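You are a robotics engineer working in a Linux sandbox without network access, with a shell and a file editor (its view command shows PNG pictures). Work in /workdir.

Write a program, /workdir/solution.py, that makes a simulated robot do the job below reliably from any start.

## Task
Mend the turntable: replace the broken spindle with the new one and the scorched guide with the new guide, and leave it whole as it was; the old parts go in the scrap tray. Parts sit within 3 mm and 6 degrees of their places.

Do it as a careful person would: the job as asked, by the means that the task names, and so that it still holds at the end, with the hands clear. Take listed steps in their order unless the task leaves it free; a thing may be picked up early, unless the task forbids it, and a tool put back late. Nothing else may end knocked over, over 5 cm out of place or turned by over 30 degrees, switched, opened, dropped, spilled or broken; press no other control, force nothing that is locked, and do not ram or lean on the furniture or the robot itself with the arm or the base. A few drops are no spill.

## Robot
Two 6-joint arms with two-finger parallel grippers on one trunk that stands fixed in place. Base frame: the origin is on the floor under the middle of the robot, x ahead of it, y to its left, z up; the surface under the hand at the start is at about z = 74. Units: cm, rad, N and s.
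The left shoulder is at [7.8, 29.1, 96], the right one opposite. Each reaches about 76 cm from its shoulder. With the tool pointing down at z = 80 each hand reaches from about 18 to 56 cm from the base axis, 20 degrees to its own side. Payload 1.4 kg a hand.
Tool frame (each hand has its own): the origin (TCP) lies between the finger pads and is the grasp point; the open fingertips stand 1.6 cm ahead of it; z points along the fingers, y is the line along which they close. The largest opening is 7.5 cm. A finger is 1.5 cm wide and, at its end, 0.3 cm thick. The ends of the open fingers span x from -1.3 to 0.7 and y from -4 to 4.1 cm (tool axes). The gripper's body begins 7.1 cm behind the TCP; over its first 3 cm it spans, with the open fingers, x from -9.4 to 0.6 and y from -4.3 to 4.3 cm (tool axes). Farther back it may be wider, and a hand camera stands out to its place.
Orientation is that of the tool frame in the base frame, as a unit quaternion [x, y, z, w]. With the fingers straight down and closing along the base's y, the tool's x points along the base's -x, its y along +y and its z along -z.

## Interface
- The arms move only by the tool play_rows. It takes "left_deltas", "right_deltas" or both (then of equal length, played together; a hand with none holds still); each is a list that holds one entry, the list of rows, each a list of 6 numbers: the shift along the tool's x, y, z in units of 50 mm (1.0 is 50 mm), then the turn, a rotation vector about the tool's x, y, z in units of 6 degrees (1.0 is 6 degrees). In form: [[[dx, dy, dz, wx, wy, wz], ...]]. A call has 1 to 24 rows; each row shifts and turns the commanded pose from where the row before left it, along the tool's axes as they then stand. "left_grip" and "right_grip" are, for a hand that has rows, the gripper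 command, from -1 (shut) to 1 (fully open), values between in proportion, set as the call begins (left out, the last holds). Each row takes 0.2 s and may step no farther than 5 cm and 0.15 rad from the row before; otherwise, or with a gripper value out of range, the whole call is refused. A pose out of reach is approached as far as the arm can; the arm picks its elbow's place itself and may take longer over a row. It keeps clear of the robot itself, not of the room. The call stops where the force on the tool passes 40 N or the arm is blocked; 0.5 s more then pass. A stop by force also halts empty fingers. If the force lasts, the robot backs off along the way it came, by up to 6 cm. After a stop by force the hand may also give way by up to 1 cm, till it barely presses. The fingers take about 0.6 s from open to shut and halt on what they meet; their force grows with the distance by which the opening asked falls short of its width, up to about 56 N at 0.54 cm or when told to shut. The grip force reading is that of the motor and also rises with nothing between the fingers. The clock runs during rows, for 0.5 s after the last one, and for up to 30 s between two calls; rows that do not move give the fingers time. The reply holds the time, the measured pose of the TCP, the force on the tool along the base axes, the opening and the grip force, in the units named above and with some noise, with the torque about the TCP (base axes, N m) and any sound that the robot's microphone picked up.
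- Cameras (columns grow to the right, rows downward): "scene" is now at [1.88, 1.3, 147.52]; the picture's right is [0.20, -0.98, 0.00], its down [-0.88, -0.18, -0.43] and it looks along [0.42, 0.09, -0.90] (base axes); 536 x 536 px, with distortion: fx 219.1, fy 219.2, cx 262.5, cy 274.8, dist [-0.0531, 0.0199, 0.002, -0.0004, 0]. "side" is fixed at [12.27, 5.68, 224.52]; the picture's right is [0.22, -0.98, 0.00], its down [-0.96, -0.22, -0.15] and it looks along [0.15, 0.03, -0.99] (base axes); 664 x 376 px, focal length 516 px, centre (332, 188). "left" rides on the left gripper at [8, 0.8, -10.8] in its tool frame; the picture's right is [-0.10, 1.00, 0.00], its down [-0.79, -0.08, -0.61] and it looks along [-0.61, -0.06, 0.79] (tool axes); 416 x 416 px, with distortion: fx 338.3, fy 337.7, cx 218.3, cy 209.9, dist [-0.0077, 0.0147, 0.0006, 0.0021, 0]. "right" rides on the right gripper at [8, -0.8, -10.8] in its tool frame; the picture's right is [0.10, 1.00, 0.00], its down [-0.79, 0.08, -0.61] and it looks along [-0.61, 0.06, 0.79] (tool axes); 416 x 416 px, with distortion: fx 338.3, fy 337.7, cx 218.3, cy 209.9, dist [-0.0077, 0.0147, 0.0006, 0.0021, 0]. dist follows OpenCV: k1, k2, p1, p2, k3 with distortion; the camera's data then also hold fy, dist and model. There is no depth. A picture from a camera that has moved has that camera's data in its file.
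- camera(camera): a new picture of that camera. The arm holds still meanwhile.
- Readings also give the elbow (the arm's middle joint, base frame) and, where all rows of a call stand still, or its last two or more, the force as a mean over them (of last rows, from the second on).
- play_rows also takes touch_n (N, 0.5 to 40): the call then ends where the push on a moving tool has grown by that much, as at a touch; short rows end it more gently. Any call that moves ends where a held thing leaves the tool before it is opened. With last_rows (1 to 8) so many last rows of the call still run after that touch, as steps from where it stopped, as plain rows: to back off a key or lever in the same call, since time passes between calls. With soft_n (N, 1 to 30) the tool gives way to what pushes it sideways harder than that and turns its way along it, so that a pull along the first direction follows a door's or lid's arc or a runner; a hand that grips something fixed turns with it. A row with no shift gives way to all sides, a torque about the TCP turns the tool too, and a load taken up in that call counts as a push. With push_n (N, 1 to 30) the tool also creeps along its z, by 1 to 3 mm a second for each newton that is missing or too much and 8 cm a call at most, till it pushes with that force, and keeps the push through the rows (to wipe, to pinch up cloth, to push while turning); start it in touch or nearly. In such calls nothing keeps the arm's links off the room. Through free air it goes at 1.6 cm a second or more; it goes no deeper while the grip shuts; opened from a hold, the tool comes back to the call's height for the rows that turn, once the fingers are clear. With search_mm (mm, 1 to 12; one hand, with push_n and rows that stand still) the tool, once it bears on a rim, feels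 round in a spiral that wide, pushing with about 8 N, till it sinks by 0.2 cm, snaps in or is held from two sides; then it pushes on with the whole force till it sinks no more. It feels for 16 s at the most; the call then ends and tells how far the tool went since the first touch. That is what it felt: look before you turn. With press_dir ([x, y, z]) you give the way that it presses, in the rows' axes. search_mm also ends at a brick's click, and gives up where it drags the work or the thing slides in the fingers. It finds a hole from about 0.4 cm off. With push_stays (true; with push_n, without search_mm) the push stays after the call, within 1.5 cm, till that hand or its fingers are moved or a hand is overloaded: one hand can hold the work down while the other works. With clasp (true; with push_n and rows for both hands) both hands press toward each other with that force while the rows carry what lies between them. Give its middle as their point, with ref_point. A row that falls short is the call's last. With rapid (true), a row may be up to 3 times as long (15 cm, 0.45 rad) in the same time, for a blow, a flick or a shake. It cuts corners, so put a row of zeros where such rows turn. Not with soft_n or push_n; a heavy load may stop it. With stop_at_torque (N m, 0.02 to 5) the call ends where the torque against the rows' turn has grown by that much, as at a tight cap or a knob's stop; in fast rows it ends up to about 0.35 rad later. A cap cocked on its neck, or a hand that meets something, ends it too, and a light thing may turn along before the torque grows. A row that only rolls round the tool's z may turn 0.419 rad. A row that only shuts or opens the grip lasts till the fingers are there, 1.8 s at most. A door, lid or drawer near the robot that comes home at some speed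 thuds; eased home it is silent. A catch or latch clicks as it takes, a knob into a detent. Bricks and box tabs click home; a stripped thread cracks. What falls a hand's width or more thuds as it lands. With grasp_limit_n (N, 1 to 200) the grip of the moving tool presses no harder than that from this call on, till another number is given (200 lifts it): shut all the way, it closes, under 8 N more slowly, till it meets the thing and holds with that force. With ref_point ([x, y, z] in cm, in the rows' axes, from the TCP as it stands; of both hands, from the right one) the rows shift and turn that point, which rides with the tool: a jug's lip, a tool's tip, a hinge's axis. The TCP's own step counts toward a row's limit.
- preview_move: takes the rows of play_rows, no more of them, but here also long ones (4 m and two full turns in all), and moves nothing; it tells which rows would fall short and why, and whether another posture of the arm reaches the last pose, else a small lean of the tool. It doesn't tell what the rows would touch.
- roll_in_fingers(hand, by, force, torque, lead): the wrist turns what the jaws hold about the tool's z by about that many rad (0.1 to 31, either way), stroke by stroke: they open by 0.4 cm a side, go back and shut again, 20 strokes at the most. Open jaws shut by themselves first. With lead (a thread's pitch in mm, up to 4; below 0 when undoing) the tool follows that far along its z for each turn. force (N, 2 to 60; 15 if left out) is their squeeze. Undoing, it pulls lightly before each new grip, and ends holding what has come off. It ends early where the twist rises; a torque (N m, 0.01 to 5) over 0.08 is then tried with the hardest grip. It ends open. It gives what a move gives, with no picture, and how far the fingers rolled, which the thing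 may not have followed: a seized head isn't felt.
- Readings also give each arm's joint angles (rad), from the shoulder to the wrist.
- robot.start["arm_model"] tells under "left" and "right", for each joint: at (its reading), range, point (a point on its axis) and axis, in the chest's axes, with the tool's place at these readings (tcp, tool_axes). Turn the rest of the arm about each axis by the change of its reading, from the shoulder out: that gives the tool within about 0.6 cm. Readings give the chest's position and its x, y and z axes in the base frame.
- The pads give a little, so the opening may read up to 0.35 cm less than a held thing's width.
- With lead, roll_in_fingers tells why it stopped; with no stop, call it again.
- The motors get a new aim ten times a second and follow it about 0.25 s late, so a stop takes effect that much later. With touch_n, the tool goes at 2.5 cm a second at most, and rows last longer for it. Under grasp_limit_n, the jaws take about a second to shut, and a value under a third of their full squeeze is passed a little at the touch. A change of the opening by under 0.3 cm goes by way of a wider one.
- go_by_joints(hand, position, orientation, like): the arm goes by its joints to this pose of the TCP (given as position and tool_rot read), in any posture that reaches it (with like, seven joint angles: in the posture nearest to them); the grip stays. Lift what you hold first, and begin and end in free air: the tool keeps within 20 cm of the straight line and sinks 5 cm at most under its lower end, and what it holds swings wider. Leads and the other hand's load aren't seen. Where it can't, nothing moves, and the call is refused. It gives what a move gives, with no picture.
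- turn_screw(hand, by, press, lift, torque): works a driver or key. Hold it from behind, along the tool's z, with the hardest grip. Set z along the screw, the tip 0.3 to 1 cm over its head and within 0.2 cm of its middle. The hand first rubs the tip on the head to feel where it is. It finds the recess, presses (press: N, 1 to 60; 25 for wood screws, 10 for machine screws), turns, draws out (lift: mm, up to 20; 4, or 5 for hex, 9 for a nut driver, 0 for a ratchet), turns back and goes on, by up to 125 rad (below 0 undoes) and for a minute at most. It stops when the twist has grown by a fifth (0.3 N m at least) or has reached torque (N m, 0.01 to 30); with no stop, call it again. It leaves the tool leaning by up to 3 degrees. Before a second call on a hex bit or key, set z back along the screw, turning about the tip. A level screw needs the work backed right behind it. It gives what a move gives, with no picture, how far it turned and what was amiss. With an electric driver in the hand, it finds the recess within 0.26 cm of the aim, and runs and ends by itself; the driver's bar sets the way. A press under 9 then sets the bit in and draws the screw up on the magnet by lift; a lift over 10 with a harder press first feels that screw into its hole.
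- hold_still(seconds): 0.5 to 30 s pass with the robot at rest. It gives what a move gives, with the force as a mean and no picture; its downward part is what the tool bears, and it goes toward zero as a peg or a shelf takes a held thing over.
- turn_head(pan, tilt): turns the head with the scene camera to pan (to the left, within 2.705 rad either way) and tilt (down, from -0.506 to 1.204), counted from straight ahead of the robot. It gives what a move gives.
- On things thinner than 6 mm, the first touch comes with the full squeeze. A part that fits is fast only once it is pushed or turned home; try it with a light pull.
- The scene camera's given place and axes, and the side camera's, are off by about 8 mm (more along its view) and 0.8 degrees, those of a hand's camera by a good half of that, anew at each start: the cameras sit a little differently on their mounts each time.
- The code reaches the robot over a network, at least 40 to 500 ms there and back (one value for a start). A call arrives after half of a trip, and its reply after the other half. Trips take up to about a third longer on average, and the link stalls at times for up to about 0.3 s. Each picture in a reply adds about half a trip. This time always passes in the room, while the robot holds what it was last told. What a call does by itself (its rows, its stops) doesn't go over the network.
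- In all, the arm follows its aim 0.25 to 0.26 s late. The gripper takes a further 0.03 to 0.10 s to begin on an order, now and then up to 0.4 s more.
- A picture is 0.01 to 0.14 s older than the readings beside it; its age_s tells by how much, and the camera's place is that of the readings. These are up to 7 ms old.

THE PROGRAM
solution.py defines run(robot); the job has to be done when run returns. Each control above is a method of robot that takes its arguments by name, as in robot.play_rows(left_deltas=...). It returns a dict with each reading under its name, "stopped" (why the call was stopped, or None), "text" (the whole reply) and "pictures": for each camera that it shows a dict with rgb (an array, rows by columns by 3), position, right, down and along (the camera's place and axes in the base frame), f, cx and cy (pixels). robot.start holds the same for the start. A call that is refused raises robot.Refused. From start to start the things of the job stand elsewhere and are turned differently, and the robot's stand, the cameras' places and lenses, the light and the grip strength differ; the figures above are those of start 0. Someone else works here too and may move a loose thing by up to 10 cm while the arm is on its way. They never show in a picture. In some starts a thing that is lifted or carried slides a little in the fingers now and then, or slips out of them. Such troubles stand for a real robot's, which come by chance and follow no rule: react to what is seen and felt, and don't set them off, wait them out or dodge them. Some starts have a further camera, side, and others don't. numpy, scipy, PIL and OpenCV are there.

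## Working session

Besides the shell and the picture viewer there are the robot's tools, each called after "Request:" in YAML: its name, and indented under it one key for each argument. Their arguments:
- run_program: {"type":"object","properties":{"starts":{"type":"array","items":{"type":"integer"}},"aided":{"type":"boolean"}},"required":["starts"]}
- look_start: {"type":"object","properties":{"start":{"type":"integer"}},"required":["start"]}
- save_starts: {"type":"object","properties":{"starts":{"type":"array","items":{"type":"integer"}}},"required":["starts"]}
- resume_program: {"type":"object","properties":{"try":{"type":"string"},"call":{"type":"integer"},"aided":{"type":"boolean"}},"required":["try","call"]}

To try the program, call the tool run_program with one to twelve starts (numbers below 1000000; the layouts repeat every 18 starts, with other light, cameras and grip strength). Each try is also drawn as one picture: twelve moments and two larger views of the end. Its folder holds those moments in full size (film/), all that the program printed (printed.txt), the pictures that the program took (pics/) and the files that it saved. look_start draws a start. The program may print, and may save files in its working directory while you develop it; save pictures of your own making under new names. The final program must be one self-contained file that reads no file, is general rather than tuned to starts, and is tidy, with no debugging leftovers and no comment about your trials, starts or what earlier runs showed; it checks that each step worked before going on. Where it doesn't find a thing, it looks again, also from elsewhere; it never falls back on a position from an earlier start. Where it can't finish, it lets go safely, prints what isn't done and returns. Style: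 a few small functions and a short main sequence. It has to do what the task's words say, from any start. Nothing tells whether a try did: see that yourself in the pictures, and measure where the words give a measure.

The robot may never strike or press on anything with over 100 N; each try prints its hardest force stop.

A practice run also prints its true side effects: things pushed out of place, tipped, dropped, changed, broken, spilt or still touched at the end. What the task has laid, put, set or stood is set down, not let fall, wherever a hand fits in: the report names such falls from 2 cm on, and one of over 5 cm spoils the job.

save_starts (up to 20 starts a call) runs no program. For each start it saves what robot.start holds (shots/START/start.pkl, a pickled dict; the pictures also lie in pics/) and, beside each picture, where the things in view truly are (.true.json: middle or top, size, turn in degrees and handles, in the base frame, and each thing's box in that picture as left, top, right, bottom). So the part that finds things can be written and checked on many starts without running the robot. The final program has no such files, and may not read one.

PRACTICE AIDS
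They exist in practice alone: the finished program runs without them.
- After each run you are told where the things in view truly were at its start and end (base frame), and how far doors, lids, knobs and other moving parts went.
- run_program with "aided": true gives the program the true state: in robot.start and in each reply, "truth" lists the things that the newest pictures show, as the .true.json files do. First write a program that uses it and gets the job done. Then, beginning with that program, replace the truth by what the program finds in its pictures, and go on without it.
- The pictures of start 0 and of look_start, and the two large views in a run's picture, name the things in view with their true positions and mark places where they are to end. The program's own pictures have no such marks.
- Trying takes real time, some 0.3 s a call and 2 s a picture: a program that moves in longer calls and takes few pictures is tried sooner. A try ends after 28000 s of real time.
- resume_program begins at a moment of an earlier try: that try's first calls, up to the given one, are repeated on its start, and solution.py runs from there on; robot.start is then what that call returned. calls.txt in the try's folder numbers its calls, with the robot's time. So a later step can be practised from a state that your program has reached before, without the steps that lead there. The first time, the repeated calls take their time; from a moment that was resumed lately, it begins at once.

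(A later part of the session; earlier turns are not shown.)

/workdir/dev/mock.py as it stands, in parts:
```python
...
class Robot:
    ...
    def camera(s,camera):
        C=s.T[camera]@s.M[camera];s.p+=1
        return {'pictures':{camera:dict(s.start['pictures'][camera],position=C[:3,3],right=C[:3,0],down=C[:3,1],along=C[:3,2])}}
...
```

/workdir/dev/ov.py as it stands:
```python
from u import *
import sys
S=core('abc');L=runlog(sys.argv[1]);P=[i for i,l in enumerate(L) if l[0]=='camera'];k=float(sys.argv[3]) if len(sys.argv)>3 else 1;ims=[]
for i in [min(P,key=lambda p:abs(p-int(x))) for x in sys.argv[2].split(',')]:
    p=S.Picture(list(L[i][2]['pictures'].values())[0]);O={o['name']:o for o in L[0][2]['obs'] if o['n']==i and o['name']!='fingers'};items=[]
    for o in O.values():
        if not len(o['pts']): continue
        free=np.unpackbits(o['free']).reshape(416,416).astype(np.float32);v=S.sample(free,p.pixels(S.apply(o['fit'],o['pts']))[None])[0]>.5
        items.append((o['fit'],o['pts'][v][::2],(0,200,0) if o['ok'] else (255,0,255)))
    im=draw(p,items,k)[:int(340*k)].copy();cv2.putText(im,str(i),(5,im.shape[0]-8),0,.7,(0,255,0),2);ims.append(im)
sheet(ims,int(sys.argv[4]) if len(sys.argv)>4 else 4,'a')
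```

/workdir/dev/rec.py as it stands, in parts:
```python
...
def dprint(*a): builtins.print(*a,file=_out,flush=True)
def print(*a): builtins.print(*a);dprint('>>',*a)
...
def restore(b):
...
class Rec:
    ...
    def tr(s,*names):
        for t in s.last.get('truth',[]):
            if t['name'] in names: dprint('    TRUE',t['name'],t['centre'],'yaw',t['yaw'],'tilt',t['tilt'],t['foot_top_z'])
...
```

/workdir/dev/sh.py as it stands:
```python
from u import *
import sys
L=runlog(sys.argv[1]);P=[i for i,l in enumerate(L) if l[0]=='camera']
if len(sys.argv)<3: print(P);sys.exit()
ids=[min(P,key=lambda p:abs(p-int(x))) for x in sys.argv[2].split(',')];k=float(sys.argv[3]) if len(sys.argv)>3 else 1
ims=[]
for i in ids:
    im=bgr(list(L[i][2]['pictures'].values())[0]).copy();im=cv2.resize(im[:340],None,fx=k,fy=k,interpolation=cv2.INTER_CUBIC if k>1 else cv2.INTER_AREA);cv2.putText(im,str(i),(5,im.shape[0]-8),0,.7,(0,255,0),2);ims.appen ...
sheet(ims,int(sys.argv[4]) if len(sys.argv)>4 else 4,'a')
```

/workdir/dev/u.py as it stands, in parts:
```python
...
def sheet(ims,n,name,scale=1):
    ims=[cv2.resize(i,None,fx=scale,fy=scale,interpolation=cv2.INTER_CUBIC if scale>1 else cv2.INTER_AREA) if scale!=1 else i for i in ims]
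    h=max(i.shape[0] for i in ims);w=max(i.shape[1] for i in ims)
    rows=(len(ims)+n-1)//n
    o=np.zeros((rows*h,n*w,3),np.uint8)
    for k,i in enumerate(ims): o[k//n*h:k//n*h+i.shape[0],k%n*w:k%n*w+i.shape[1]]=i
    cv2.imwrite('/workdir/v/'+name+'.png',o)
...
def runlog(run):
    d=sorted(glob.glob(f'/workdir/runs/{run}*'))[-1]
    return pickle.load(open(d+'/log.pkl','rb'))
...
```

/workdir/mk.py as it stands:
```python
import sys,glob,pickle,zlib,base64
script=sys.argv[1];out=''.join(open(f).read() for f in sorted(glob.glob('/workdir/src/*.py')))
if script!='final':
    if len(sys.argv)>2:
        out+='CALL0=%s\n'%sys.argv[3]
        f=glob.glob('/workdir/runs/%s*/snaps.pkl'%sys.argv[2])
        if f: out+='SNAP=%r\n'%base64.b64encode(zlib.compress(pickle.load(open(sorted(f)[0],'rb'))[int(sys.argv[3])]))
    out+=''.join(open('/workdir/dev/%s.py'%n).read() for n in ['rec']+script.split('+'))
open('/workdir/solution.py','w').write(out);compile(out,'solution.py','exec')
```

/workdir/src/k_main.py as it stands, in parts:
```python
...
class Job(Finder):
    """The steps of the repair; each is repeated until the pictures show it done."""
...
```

Request:
resume_program:
  try: "031_start4"
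  call: 57
  aided: true

```text
start 4: the program ran to its end; ended at 363 s after 122 calls; force stops 0; side effects: tt platter is still touched; picture: runs/033_start4/film.png
truly, at the start (base frame, cm): new guide middle [52.1, 22.5, 74.7], turned -71.0 degrees; glass platter middle [48.0, -7.0, 81.1], turned -90.0 degrees; new spindle middle [31.6, -26.2, 75.4], turned -121.0 degrees; scrap top [54.5, -39.0, 74.4], turned -90.0 degrees; drilled block middle [36.5, -32.0, 74.8], turned -90.0 degrees; third new guide wheel middle [44.2, 24.1, 74.7], turned to -0.0 degrees (shut 0.0, open 360.0); scrap tray middle [54.5, -39.0, 75.5], turned -90.0 degrees; first new guide wheel middle [54.6, 14.9, 74.7], turned to -0.0 degrees (shut 0.0, open 360.0)
truly, at the end (base frame, cm): new guide middle [52.1, 22.5, 74.7], turned -71.0 degrees; glass platter middle [48.5, -8.2, 82.3], turned -93.0 degrees; new spindle middle [31.6, -26.2, 75.4], turned -121.0 degrees; scorched guide middle [47.1, -6.2, 79.5], turned -37.0 degrees; scrap top [54.5, -39.0, 74.4], turned -90.0 degrees; first new guide wheel middle [54.6, 14.9, 74.7], turned to -0.0 degrees (shut 0.0, open 360.0); drilled block middle [36.5, -32.0, 74.8], turned -90.0 degrees; leaflet middle [81.6, 0.1, 87.3], turned -84.0 degrees; scrap tray middle [54.5, -39.0, 75.5], turned -90.0 degrees
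truly, parts that move: third new guide wheel turns from 0 (shut) to 360 (open) degrees: -0 at the start, -0 to -0 on the way, -0 at the end; first new guide wheel turns from 0 (shut) to 360 (open) degrees: -0 at the start, -0 to -0 on the way, -0 at the end
```

```bash
cd /workdir; cat runs/033*/dbg.txt | cut -c1-280
```

```text
A rms [[0.1, 0.05, 0.06, 0.05], [0.17, 0.13, 0.08, 0.05], [0.15, 0.14, 0.12, 0.11]] best [0.07 0.05 0.12 0.09 0.   0.04 0.02] [47.44 -7.75 87.54] yaw -1.7 tilt 3.1 [-0.14 11.46  7.69 17.36  3.17  7.74]
B rms [[0.08, 0.11, 0.05, 0.04], [0.18, 0.08, 0.07, 0.05], [0.09, 0.11, 0.1, 0.08]] best [0.04 0.04 0.01 0.07 0.05 0.03 0.09] [47.4  -7.75 87.4 ] yaw -2.2 tilt 3.7 [-1.23  6.7   3.74 22.78 -0.99 10.53]
C rms [[0.08, 0.07, 0.08, 0.09], [0.2, 0.13, 0.07, 0.06], [0.12, 0.13, 0.1, 0.11]] best [0.03 0.02 0.05 0.09 0.1  0.04 0.12] [47.47 -7.87 87.59] yaw -2.9 tilt 3.6 [-3.03  7.75  9.54 19.43  0.31 11.29]
D rms [[0.09, 0.1, 0.11, 0.07], [0.1, 0.07, 0.06, 0.05], [0.07, 0.1, 0.12, 0.13]] best [0.08 0.09 0.04 0.05 0.08 0.12 0.07] [47.71 -7.98 87.7 ] yaw -4.8 tilt 4.0 [-3.77  7.61 10.74 15.57 -5.51  5.74]
-1 [ 0.03 -0.04] 0.34 [-0. 18. -2. -0.  1. -0.]
0 [-0.05 -0.05] -0.03 [  0. -10.  -3.   3.   3.   2.]
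-1 [-0.04 -0.05] 0.38 [-0. 11.  3. -6.  2. -0.]
0 [ 0.01 -0.01] -0.13 [-0. -8. -2.  1. -0. -1.]
-1 [-0.   -0.06] 0.25 [ 2. 13.  2. -6.  3. -0.]
0 [-0.01 -0.03] -0.06 [ -2. -12.  -2.   3.   0.   1.]
-1 [-0.08 -0.07] 0.4 [-1. 11.  1. -2.  4. -1.]
0 [ 0.01 -0.06] -0.13 [-1. -7. -3.  1.  0.  0.]
```

```bash
cd /workdir/dev; cat > t.py <<'E'
from u import *
for run in('032','033'):
    L=[e for e in runlog(run) if e[0]=='play_rows']
    print(run,' '.join('%d:%.2f/%.0f'%(o['t'],o['left_grip_width'],o['left_contact_force'][2]) for n,k,o in L[::4]),[(o['t'],o['heard']) for n,k,o in L if o.get('heard')])
fs=sorted(glob.glob('/workdir/runs/033*/film/*.png'));print([os.path.basename(f) for f in fs])
sheet([cv2.imread(f)[90:260,190:420] for f in fs],6,'a')
E
python t.py
```

```text
032 132:0.65/-6 137:0.65/-7 141:0.65/-6 145:0.65/-6 149:0.65/-5 153:0.68/-5 157:0.72/-4 162:0.76/-3 166:0.76/-4 170:0.76/-5 174:0.76/-5 178:0.72/-6 183:0.68/-6 187:0.68/-6 []
033 133:0.65/-5 139:0.65/-5 146:0.65/-5 152:0.65/-5 158:0.65/-5 164:0.65/-5 170:0.65/-4 176:0.65/-5 183:0.65/-4 191:0.65/-5 198:0.65/-6 205:0.65/-6 212:0.65/-4 219:0.65/-6 226:0.65/-5 234:0.65/-5 241:0.65/-5 249:0.65/-6 256:0.65/-5 264:0.65/-4 271:0.61/-4 279:0.61/-4 289:0.61/-5 299:0.61/-4 309:0.61/-5 318:0.58/-5 328:0.58/-4 338:0.58/-3 348:0.54/-4 356:0.50/-3 []
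['00_131s.png', '01_146s.png', '02_154s.png', '03_172s.png', '04_193s.png', '05_216s.png', '06_229s.png', '07_255s.png', '08_285s.png', '09_319s.png', '10_336s.png', '11_363s.png']
```

View /workdir/v/a.png

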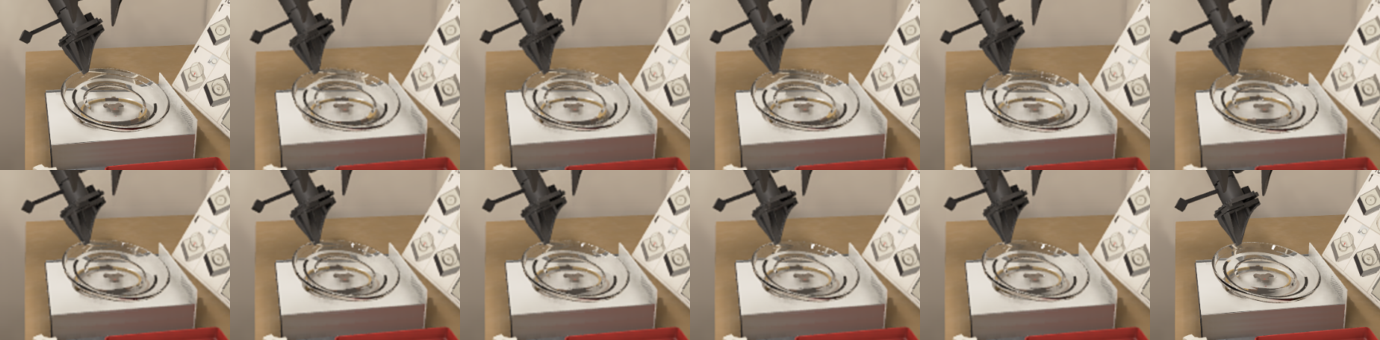

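```bash
cd /workdir; sed -n '40,60p' runs/031_start4/calls.txt | cut -c1-150; echo; sed -n '40,60p' runs/033_start4/calls.txt | cut -c1-150; ls runs/033_start4/pics | tail -4;  ls runs/031_start4/pics | tail -4
```

```text
40 85.1 s play_rows
41 89.0 s play_rows
42 91.7 s play_rows
43 98.8 s play_rows
44 104.6 s play_rows
45 105.6 s play_rows
46 105.7 s camera
47 105.9 s camera
48 107.1 s play_rows
49 108.0 s go_by_joints
50 110.8 s play_rows
51 116.7 s play_rows
52 121.5 s play_rows
53 123.2 s play_rows
54 127.2 s play_rows
55 127.3 s camera
56 131.1 s play_rows
57 131.3 s camera

40 85.1 s play_rows
41 89.0 s play_rows
42 91.7 s play_rows
43 98.8 s play_rows
44 104.6 s play_rows
45 105.6 s play_rows
46 105.7 s camera
47 105.9 s camera
48 107.1 s play_rows
49 108.0 s go_by_joints
50 110.8 s play_rows
51 116.7 s play_rows
52 121.5 s play_rows
53 123.2 s play_rows
54 127.2 s play_rows
55 127.3 s camera
56 131.1 s play_rows
57 131.3 s camera
58 131.5 s camera
59 131.7 s camera
60 133.2 s play_rows
081_left.json
081_left.png
082_right.json
082_right.png
074_right.json
074_right.png
077_right.json
077_right.png
```

```bash
cd /workdir/dev; cat > t.py <<'E'
from u import *
print(sorted(os.listdir('/workdir/runs/031_start4/pics'))[1::2])
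fs=['031_start4/pics/077_right.png','033_start4/pics/082_right.png',sorted(glob.glob('/workdir/runs/031_start4/pics/*left.png'))[0][14:],'033_start4/pics/081_left.png']
sheet([cv2.imread('/workdir/runs/'+f)[:340] for f in fs],4,'a',.85)
print([(o['t'],o['left_grip_width'],o['left_gripper_force']) for n,k,o in runlog('031') if n=='play_rows'])
E
python t.py
```

```text
['062_left.png', '063_right.png', '074_right.png', '077_right.png']
[(107.1, 0.54, 53.0), (110.8, 0.54, 53.1), (116.7, 0.54, 52.8), (121.5, 0.54, 52.9), (123.2, 0.54, 52.8), (127.2, 0.54, 53.0), (131.1, 0.54, 52.7)]
```

View /workdir/v/a.png

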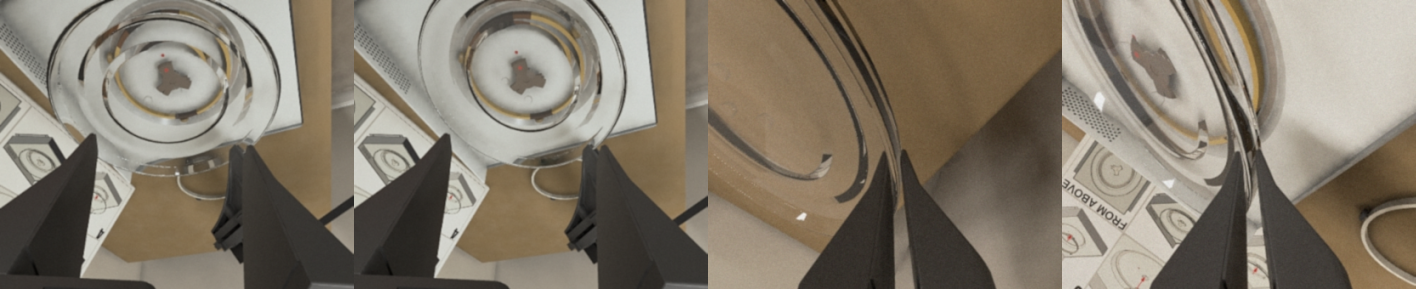

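```bash
cd /workdir/dev; cat > y8.py <<'E'
def main(r):
    b=Job(r);restore(b);a=b.left
    for i in range(16):
        r.camera(camera='left');r.tr('glass platter');o=r.hold_still(seconds=1.5 if i<10 else 20);dprint(o['t'],o['left_grip_width'],o['left_gripper_force'])
E
cd ..; python mk.py y8 031_start4 53
```

```text
(no output)
```

Request:
resume_program:
  try: "031_start4"
  call: 53
  aided: true

```text
start 4: the program ran to its end; ended at 272 s after 34 calls; force stops 0; side effects: tt platter is still touched; picture: runs/034_start4/film.png
truly, at the start (base frame, cm): new guide middle [52.1, 22.5, 74.7], turned -71.0 degrees; glass platter middle [48.0, -7.0, 81.1], turned -90.0 degrees; new spindle middle [31.6, -26.2, 75.4], turned -121.0 degrees; scrap top [54.5, -39.0, 74.4], turned -90.0 degrees; drilled block middle [36.5, -32.0, 74.8], turned -90.0 degrees; third new guide wheel middle [44.2, 24.1, 74.7], turned to -0.0 degrees (shut 0.0, open 360.0); scrap tray middle [54.5, -39.0, 75.5], turned -90.0 degrees; first new guide wheel middle [54.6, 14.9, 74.7], turned to -0.0 degrees (shut 0.0, open 360.0)
truly, at the end (base frame, cm): new guide middle [52.1, 22.5, 74.7], turned -71.0 degrees; glass platter middle [48.2, -7.6, 86.4], turned -90.0 degrees; new spindle middle [31.6, -26.2, 75.4], turned -121.0 degrees; broken spindle middle [48.3, -7.2, 79.0], turned -90.0 degrees; scorched guide middle [48.1, -7.1, 79.2], turned -40.0 degrees; scrap top [54.5, -39.0, 74.4], turned -90.0 degrees; third scorched guide wheel middle [40.5, -9.9, 79.2], turned to -12.7 degrees (shut 0.0, open 360.0); first scorched guide wheel middle [54.2, -12.3, 79.2], turned to 6.2 degrees (shut 0.0, open 360.0); first new guide wheel middle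 [54.6, 14.9, 74.7], turned to -0.0 degrees (shut 0.0, open 360.0); drilled block middle [36.5, -32.0, 74.8], turned -90.0 degrees; scrap tray middle [54.5, -39.0, 75.5], turned -90.0 degrees; second new guide wheel middle [57.4, 28.5, 74.7], turned to -0.0 degrees (shut 0.0, open 360.0); leaflet middle [81.6, 0.1, 87.3], turned -84.0 degrees
truly, parts that move: third new guide wheel turns from 0 (shut) to 360 (open) degrees: -0 at the start, -0 to -0 on the way, -0 at the end; first new guide wheel turns from 0 (shut) to 360 (open) degrees: -0 at the start, -0 to -0 on the way, -0 at the end; third scorched guide wheel turns from 0 (shut) to 360 (open) degrees: -12.7 at the start, -12.7 to -12.7 on the way, -12.7 at the end; first scorched guide wheel turns from 0 (shut) to 360 (open) degrees: 6.2 at the start, 6.2 to 6.2 on the way, 6.2 at the end; second new guide wheel turns from 0 (shut) to 360 (open) degrees: -0 at the start, -0 to -0 on the way, -0 at the end
```

```bash
cd /workdir; cat runs/034*/dbg.txt | paste - - | cut -c1-280
```

```text
    TRUE glass platter [48.1, -7.7, 86.2] yaw -90.0 tilt 3 [84.2, 88.3]	126.0 0.54 53.0
    TRUE glass platter [48.1, -7.7, 86.3] yaw -90.0 tilt 3 [84.2, 88.3]	128.3 0.54 53.2
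    TRUE glass platter [48.1, -7.7, 86.3] yaw -90.0 tilt 3 [84.2, 88.3]	130.6 0.54 53.6
    TRUE glass platter [48.1, -7.7, 86.3] yaw -90.0 tilt 3 [84.2, 88.3]	132.9 0.54 52.6
    TRUE glass platter [48.1, -7.7, 86.3] yaw -90.0 tilt 3 [84.2, 88.3]	135.3 0.54 52.6
    TRUE glass platter [48.2, -7.7, 86.3] yaw -90.0 tilt 3 [84.2, 88.3]	137.6 0.54 52.8
    TRUE glass platter [48.2, -7.7, 86.3] yaw -90.0 tilt 3 [84.2, 88.4]	139.9 0.54 52.4
    TRUE glass platter [48.2, -7.7, 86.3] yaw -90.0 tilt 3 [84.2, 88.4]	142.3 0.54 53.0
    TRUE glass platter [48.2, -7.7, 86.3] yaw -90.0 tilt 3 [84.3, 88.4]	144.6 0.54 53.3
    TRUE glass platter [48.2, -7.7, 86.3] yaw -90.0 tilt 3 [84.3, 88.4]	147.0 0.54 52.9
    TRUE glass platter [48.2, -7.7, 86.3] yaw -90.0 tilt 3 [84.3, 88.4]	167.8 0.54 53.3
    TRUE glass platter [48.2, -7.7, 86.3] yaw -90.0 tilt 3 [84.3, 88.4]	188.6 0.54 53.0
    TRUE glass platter [48.2, -7.7, 86.4] yaw -90.0 tilt 3 [84.3, 88.4]	209.5 0.54 53.1
    TRUE glass platter [48.2, -7.7, 86.4] yaw -90.0 tilt 3 [84.3, 88.5]	230.3 0.54 53.2
    TRUE glass platter [48.2, -7.7, 86.4] yaw -90.0 tilt 3 [84.3, 88.5]	251.1 0.5 52.8
    TRUE glass platter [48.2, -7.7, 86.4] yaw -90.0 tilt 3 [84.2, 88.5]	271.9 0.5 53.2
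```

```bash
cd /workdir/dev; grep -n "=====\|pic" ../runs/030_start8/dbg.txt | grep "=====\|guide\|platter" | cut -c1-150 | awk 'NR<14 || NR>30'; python sh.py 030_start8
```

```text
1:===== survey 0
23:===== set_platter_aside 24
25:   pic 26 l new guide OK 0.99/146 chi 0 [44.15 26.05 74.68] yaw 80.7 tilt 0.5 TRUE [44.6, 26.1, 74.7] -39.0 0
28:   pic 29 r glass platter OK 1.00/97 chi 1 [37.64 -7.18 82.3 ] yaw -0.5 tilt 0.2 TRUE [38.0, -7.0, 81.1] -90.0 0
45:   pic 54 l glass platter OK 1.00/93 chi 1 [37.05 47.11 76.03] yaw 0.0 tilt 1.0 TRUE [37.4, 46.8, 75.2] -89.0 0
46:===== find_old_guide 54
49:   pic 56 r scorched guide OK 0.69/114 chi 2 [37.76 -7.33 78.66] yaw 115.9 tilt 4.1 TRUE [37.9, -7.0, 79.2] -40.0 0
50:===== replace_spindle 56
107:===== replace_guide 108
111:   pic 112 r scorched guide NO 0.56/56 chi 7 [37.77 -7.33 78.67] yaw 116.4 tilt 4.1 TRUE [37.9, -7.0, 79.2] -40.0 0
112:   pic 112 r scorched guide NO* 0.58/70 chi 4 [37.77 -7.33 78.67] yaw 116.4 tilt 4.1 TRUE [37.9, -7.0, 79.2] -40.0 0
113:   pic 112 r scorched guide OK 0.90/103 chi 0 [37.28 -7.24 79.66] yaw 79.9 tilt 0.5 TRUE [37.9, -7.0, 79.2] -40.0 0
115:   pic 115 r scorched guide OK 0.73/55 chi 4 [37.34 -7.33 79.51] yaw 79.6 tilt 0.7 TRUE [37.9, -7.0, 79.2] -40.0 0
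161:   pic 164 l new guide OK 0.83/40 chi 0 [37.83 -7.33 80.41] yaw -3.4 tilt 0.3 TRUE [38.3, -7.1, 80.2] -124.0 0
164:   pic 166 r new guide OK 0.97/142 chi 1 [37.49 -7.08 80.02] yaw -3.5 tilt 0.6 TRUE [38.1, -6.9, 79.8] -124.0 1
167:   pic 168 l new guide OK 1.00/48 chi 0 [37.56 -7.12 79.94] yaw -3.5 tilt 0.4 TRUE [38.1, -6.9, 79.7] -124.0 0
170:   pic 170 r new guide OK 0.98/143 chi 0 [37.48 -7.15 79.98] yaw -3.5 tilt 0.2 TRUE [38.0, -7.0, 79.8] -124.0 0
173:   pic 172 l new guide OK 0.83/40 chi 0 [37.62 -7.27 80.46] yaw -3.7 tilt 0.3 TRUE [38.1, -7.1, 80.3] -124.0 0
176:   pic 174 r new guide OK 0.93/133 chi 1 [37.56 -7.27 80.46] yaw -3.6 tilt 0.3 TRUE [38.1, -7.1, 80.3] -124.0 0
181:   pic 180 r new guide OK 0.95/147 chi 0 [37.47 -7.28 79.35] yaw -3.8 tilt 0.7 TRUE [38.1, -7.1, 79.2] -124.0 0
182:===== put_platter_back 180
185:   pic 183 l glass platter OK 1.00/94 chi 0 [36.98 46.85 76.09] yaw 0.0 tilt 1.2 TRUE [37.4, 46.8, 75.2] -89.0 0
190:   pic 190 l glass platter OK 1.00/78 chi 1 [36.98 46.89 76.11] yaw 0.0 tilt 1.1 TRUE [37.4, 46.8, 75.2] -89.0 0
195:   pic 197 l glass platter OK 1.00/77 chi 0 [36.99 46.91 76.1 ] yaw 0.0 tilt 1.1 TRUE [37.4, 46.8, 75.2] -89.0 0
206:   pic 212 r glass platter NO 0.00/0 chi 0 [36.2  -6.01 85.02] yaw 0.9 tilt 4.3 TRUE [36.6, -6.2, 84.7] -88.0 1
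207:   pic 212 r glass platter NO* 0.00/0 chi 0 [36.2  -6.01 85.02] yaw 0.9 tilt 4.3 TRUE [36.6, -6.2, 84.7] -88.0 1
208:   pic 212 r glass platter NO 0.00/0 chi 0 [36.2  -6.01 85.02] yaw 0.9 tilt 4.3 TRUE [36.6, -6.2, 84.7] -88.0 1
209:   pic 212 r glass platter NO* 0.00/0 chi 0 [36.2  -6.01 85.02] yaw 0.9 tilt 4.3 TRUE [36.6, -6.2, 84.7] -88.0 1
210:   pic 212 r glass platter NO 0.00/0 chi 0 [36.2  -6.01 85.02] yaw 0.9 tilt 4.3 TRUE [36.6, -6.2, 84.7] -88.0 1
211:   pic 212 r glass platter NO* 0.00/0 chi 0 [36.2  -6.01 85.02] yaw 0.9 tilt 4.3 TRUE [36.6, -6.2, 84.7] -88.0 1
214:   pic 214 r glass platter NO 0.00/0 chi 0 [36.28 -6.55 82.09] yaw -0.4 tilt 3.3 TRUE [36.7, -6.7, 81.8] -90.0 2
215:   pic 214 r glass platter NO* 0.00/0 chi 0 [36.28 -6.55 82.09] yaw -0.4 tilt 3.3 TRUE [36.7, -6.7, 81.8] -90.0 2
216:   pic 214 r glass platter NO 0.00/0 chi 0 [36.28 -6.55 82.09] yaw -0.4 tilt 3.3 TRUE [36.7, -6.7, 81.8] -90.0 2
217:   pic 214 r glass platter NO* 0.00/0 chi 0 [36.28 -6.55 82.09] yaw -0.4 tilt 3.3 TRUE [36.7, -6.7, 81.8] -90.0 2
218:   pic 214 r glass platter NO 0.00/0 chi 0 [36.28 -6.55 82.09] yaw -0.4 tilt 3.3 TRUE [36.7, -6.7, 81.8] -90.0 2
219:   pic 214 r glass platter NO* 0.00/0 chi 0 [36.28 -6.55 82.09] yaw -0.4 tilt 3.3 TRUE [36.7, -6.7, 81.8] -90.0 2
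222:   pic 216 r glass platter NO 0.00/0 chi 0 [36.82 -6.86 82.64] yaw 0.2 tilt 1.9 TRUE [37.3, -7.0, 82.4] -89.0 3
223:   pic 216 r glass platter NO* 0.00/0 chi 0 [36.82 -6.86 82.64] yaw 0.2 tilt 1.9 TRUE [37.3, -7.0, 82.4] -89.0 3
224:   pic 216 r glass platter NO 0.00/0 chi 0 [36.82 -6.86 82.64] yaw 0.2 tilt 1.9 TRUE [37.3, -7.0, 82.4] -89.0 3
225:   pic 216 r glass platter NO* 0.00/0 chi 0 [36.82 -6.86 82.64] yaw 0.2 tilt 1.9 TRUE [37.3, -7.0, 82.4] -89.0 3
226:   pic 216 r glass platter NO 0.00/0 chi 0 [36.82 -6.86 82.64] yaw 0.2 tilt 1.9 TRUE [37.3, -7.0, 82.4] -89.0 3
227:   pic 216 r glass platter NO* 0.00/0 chi 0 [36.82 -6.86 82.64] yaw 0.2 tilt 1.9 TRUE [37.3, -7.0, 82.4] -89.0 3
230:   pic 218 r glass platter NO 0.00/0 chi 0 [37.11 -7.28 83.15] yaw -0.6 tilt 0.6 TRUE [37.6, -7.4, 82.9] -90.0 5
231:   pic 218 r glass platter NO* 0.00/0 chi 0 [37.11 -7.28 83.15] yaw -0.6 tilt 0.6 TRUE [37.6, -7.4, 82.9] -90.0 5
232:   pic 218 r glass platter NO 0.00/0 chi 0 [37.11 -7.28 83.15] yaw -0.6 tilt 0.6 TRUE [37.6, -7.4, 82.9] -90.0 5
233:   pic 218 r glass platter NO* 0.00/0 chi 0 [37.11 -7.28 83.15] yaw -0.6 tilt 0.6 TRUE [37.6, -7.4, 82.9] -90.0 5
234:   pic 218 r glass platter NO 0.00/0 chi 0 [37.11 -7.28 83.15] yaw -0.6 tilt 0.6 TRUE [37.6, -7.4, 82.9] -90.0 5
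235:   pic 218 r glass platter NO* 0.00/0 chi 0 [37.11 -7.28 83.15] yaw -0.6 tilt 0.6 TRUE [37.6, -7.4, 82.9] -90.0 5
238:   pic 220 r glass platter NO 0.00/0 chi 0 [37.25 -7.21 83.2 ] yaw -0.0 tilt 0.4 TRUE [37.7, -7.3, 82.9] -89.0 5
239:   pic 220 r glass platter NO* 0.00/0 chi 0 [37.25 -7.21 83.2 ] yaw -0.0 tilt 0.4 TRUE [37.7, -7.3, 82.9] -89.0 5
240:   pic 220 r glass platter NO 0.00/0 chi 0 [37.25 -7.21 83.2 ] yaw -0.0 tilt 0.4 TRUE [37.7, -7.3, 82.9] -89.0 5
241:   pic 220 r glass platter NO* 0.00/0 chi 0 [37.25 -7.21 83.2 ] yaw -0.0 tilt 0.4 TRUE [37.7, -7.3, 82.9] -89.0 5
242:   pic 220 r glass platter NO 0.00/0 chi 0 [37.25 -7.21 83.2 ] yaw -0.0 tilt 0.4 TRUE [37.7, -7.3, 82.9] -89.0 5
243:   pic 220 r glass platter NO* 0.00/0 chi 0 [37.25 -7.21 83.2 ] yaw -0.0 tilt 0.4 TRUE [37.7, -7.3, 82.9] -89.0 5
246:   pic 222 r glass platter NO 0.00/0 chi 0 [37.26 -7.26 83.23] yaw -0.1 tilt 0.3 TRUE [37.8, -7.4, 83.0] -89.0 5
247:   pic 222 r glass platter NO* 0.00/0 chi 0 [37.26 -7.26 83.23] yaw -0.1 tilt 0.3 TRUE [37.8, -7.4, 83.0] -89.0 5
248:   pic 222 r glass platter NO 0.00/0 chi 0 [37.26 -7.26 83.23] yaw -0.1 tilt 0.3 TRUE [37.8, -7.4, 83.0] -89.0 5
249:   pic 222 r glass platter NO* 0.00/0 chi 0 [37.26 -7.26 83.23] yaw -0.1 tilt 0.3 TRUE [37.8, -7.4, 83.0] -89.0 5
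250:   pic 222 r glass platter NO 0.00/0 chi 0 [37.26 -7.26 83.23] yaw -0.1 tilt 0.3 TRUE [37.8, -7.4, 83.0] -89.0 5
251:   pic 222 r glass platter NO* 0.00/0 chi 0 [37.26 -7.26 83.23] yaw -0.1 tilt 0.3 TRUE [37.8, -7.4, 83.0] -89.0 5
254:   pic 224 r glass platter NO 0.00/0 chi 0 [37.29 -7.24 83.25] yaw -0.0 tilt 0.3 TRUE [37.8, -7.4, 83.0] -89.0 5
255:   pic 224 r glass platter NO* 0.00/0 chi 0 [37.29 -7.24 83.25] yaw -0.0 tilt 0.3 TRUE [37.8, -7.4, 83.0] -89.0 5
256:   pic 224 r glass platter NO 0.00/0 chi 0 [37.29 -7.24 83.25] yaw -0.0 tilt 0.3 TRUE [37.8, -7.4, 83.0] -89.0 5
257:   pic 224 r glass platter NO* 0.00/0 chi 0 [37.29 -7.24 83.25] yaw -0.0 tilt 0.3 TRUE [37.8, -7.4, 83.0] -89.0 5
258:   pic 224 r glass platter NO 0.00/0 chi 0 [37.29 -7.24 83.25] yaw -0.0 tilt 0.3 TRUE [37.8, -7.4, 83.0] -89.0 5
259:   pic 224 r glass platter NO* 0.00/0 chi 0 [37.29 -7.24 83.25] yaw -0.0 tilt 0.3 TRUE [37.8, -7.4, 83.0] -89.0 5
262:   pic 226 r glass platter NO 0.00/0 chi 0 [37.35 -7.17 83.26] yaw 0.1 tilt 0.3 TRUE [37.9, -7.3, 83.0] -89.0 5
263:   pic 226 r glass platter NO* 0.00/0 chi 0 [37.35 -7.17 83.26] yaw 0.1 tilt 0.3 TRUE [37.9, -7.3, 83.0] -89.0 5
264:   pic 226 r glass platter NO 0.00/0 chi 0 [37.35 -7.17 83.26] yaw 0.1 tilt 0.3 TRUE [37.9, -7.3, 83.0] -89.0 5
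265:   pic 226 r glass platter NO* 0.00/0 chi 0 [37.35 -7.17 83.26] yaw 0.1 tilt 0.3 TRUE [37.9, -7.3, 83.0] -89.0 5
266:   pic 226 r glass platter NO 0.00/0 chi 0 [37.35 -7.17 83.26] yaw 0.1 tilt 0.3 TRUE [37.9, -7.3, 83.0] -89.0 5
267:   pic 226 r glass platter NO* 0.00/0 chi 0 [37.35 -7.17 83.26] yaw 0.1 tilt 0.3 TRUE [37.9, -7.3, 83.0] -89.0 5
274:   pic 234 r glass platter OK 1.00/100 chi 2 [37.41 -7.29 82.26] yaw 0.1 tilt 0.8 TRUE [37.8, -7.2, 81.1] -89.0 0
[1, 2, 5, 8, 10, 12, 14, 16, 19, 22, 24, 26, 29, 31, 33, 35, 54, 56, 58, 60, 63, 65, 69, 72, 78, 80, 83, 87, 90, 94, 97, 99, 101, 103, 108, 110, 112, 115, 118, 122, 128, 131, 133, 137, 140, 146, 149, 152, 154, 158, 162, 164, 166, 168, 170, 172, 174, 180, 183, 190, 197, 212, 214, 216, 218, 220, 222, 224, 226, 234]
```

```bash
cd /workdir/dev; python ov.py 030_start8 29,56,112,234 1.6 2
```

```text
(no output)
```

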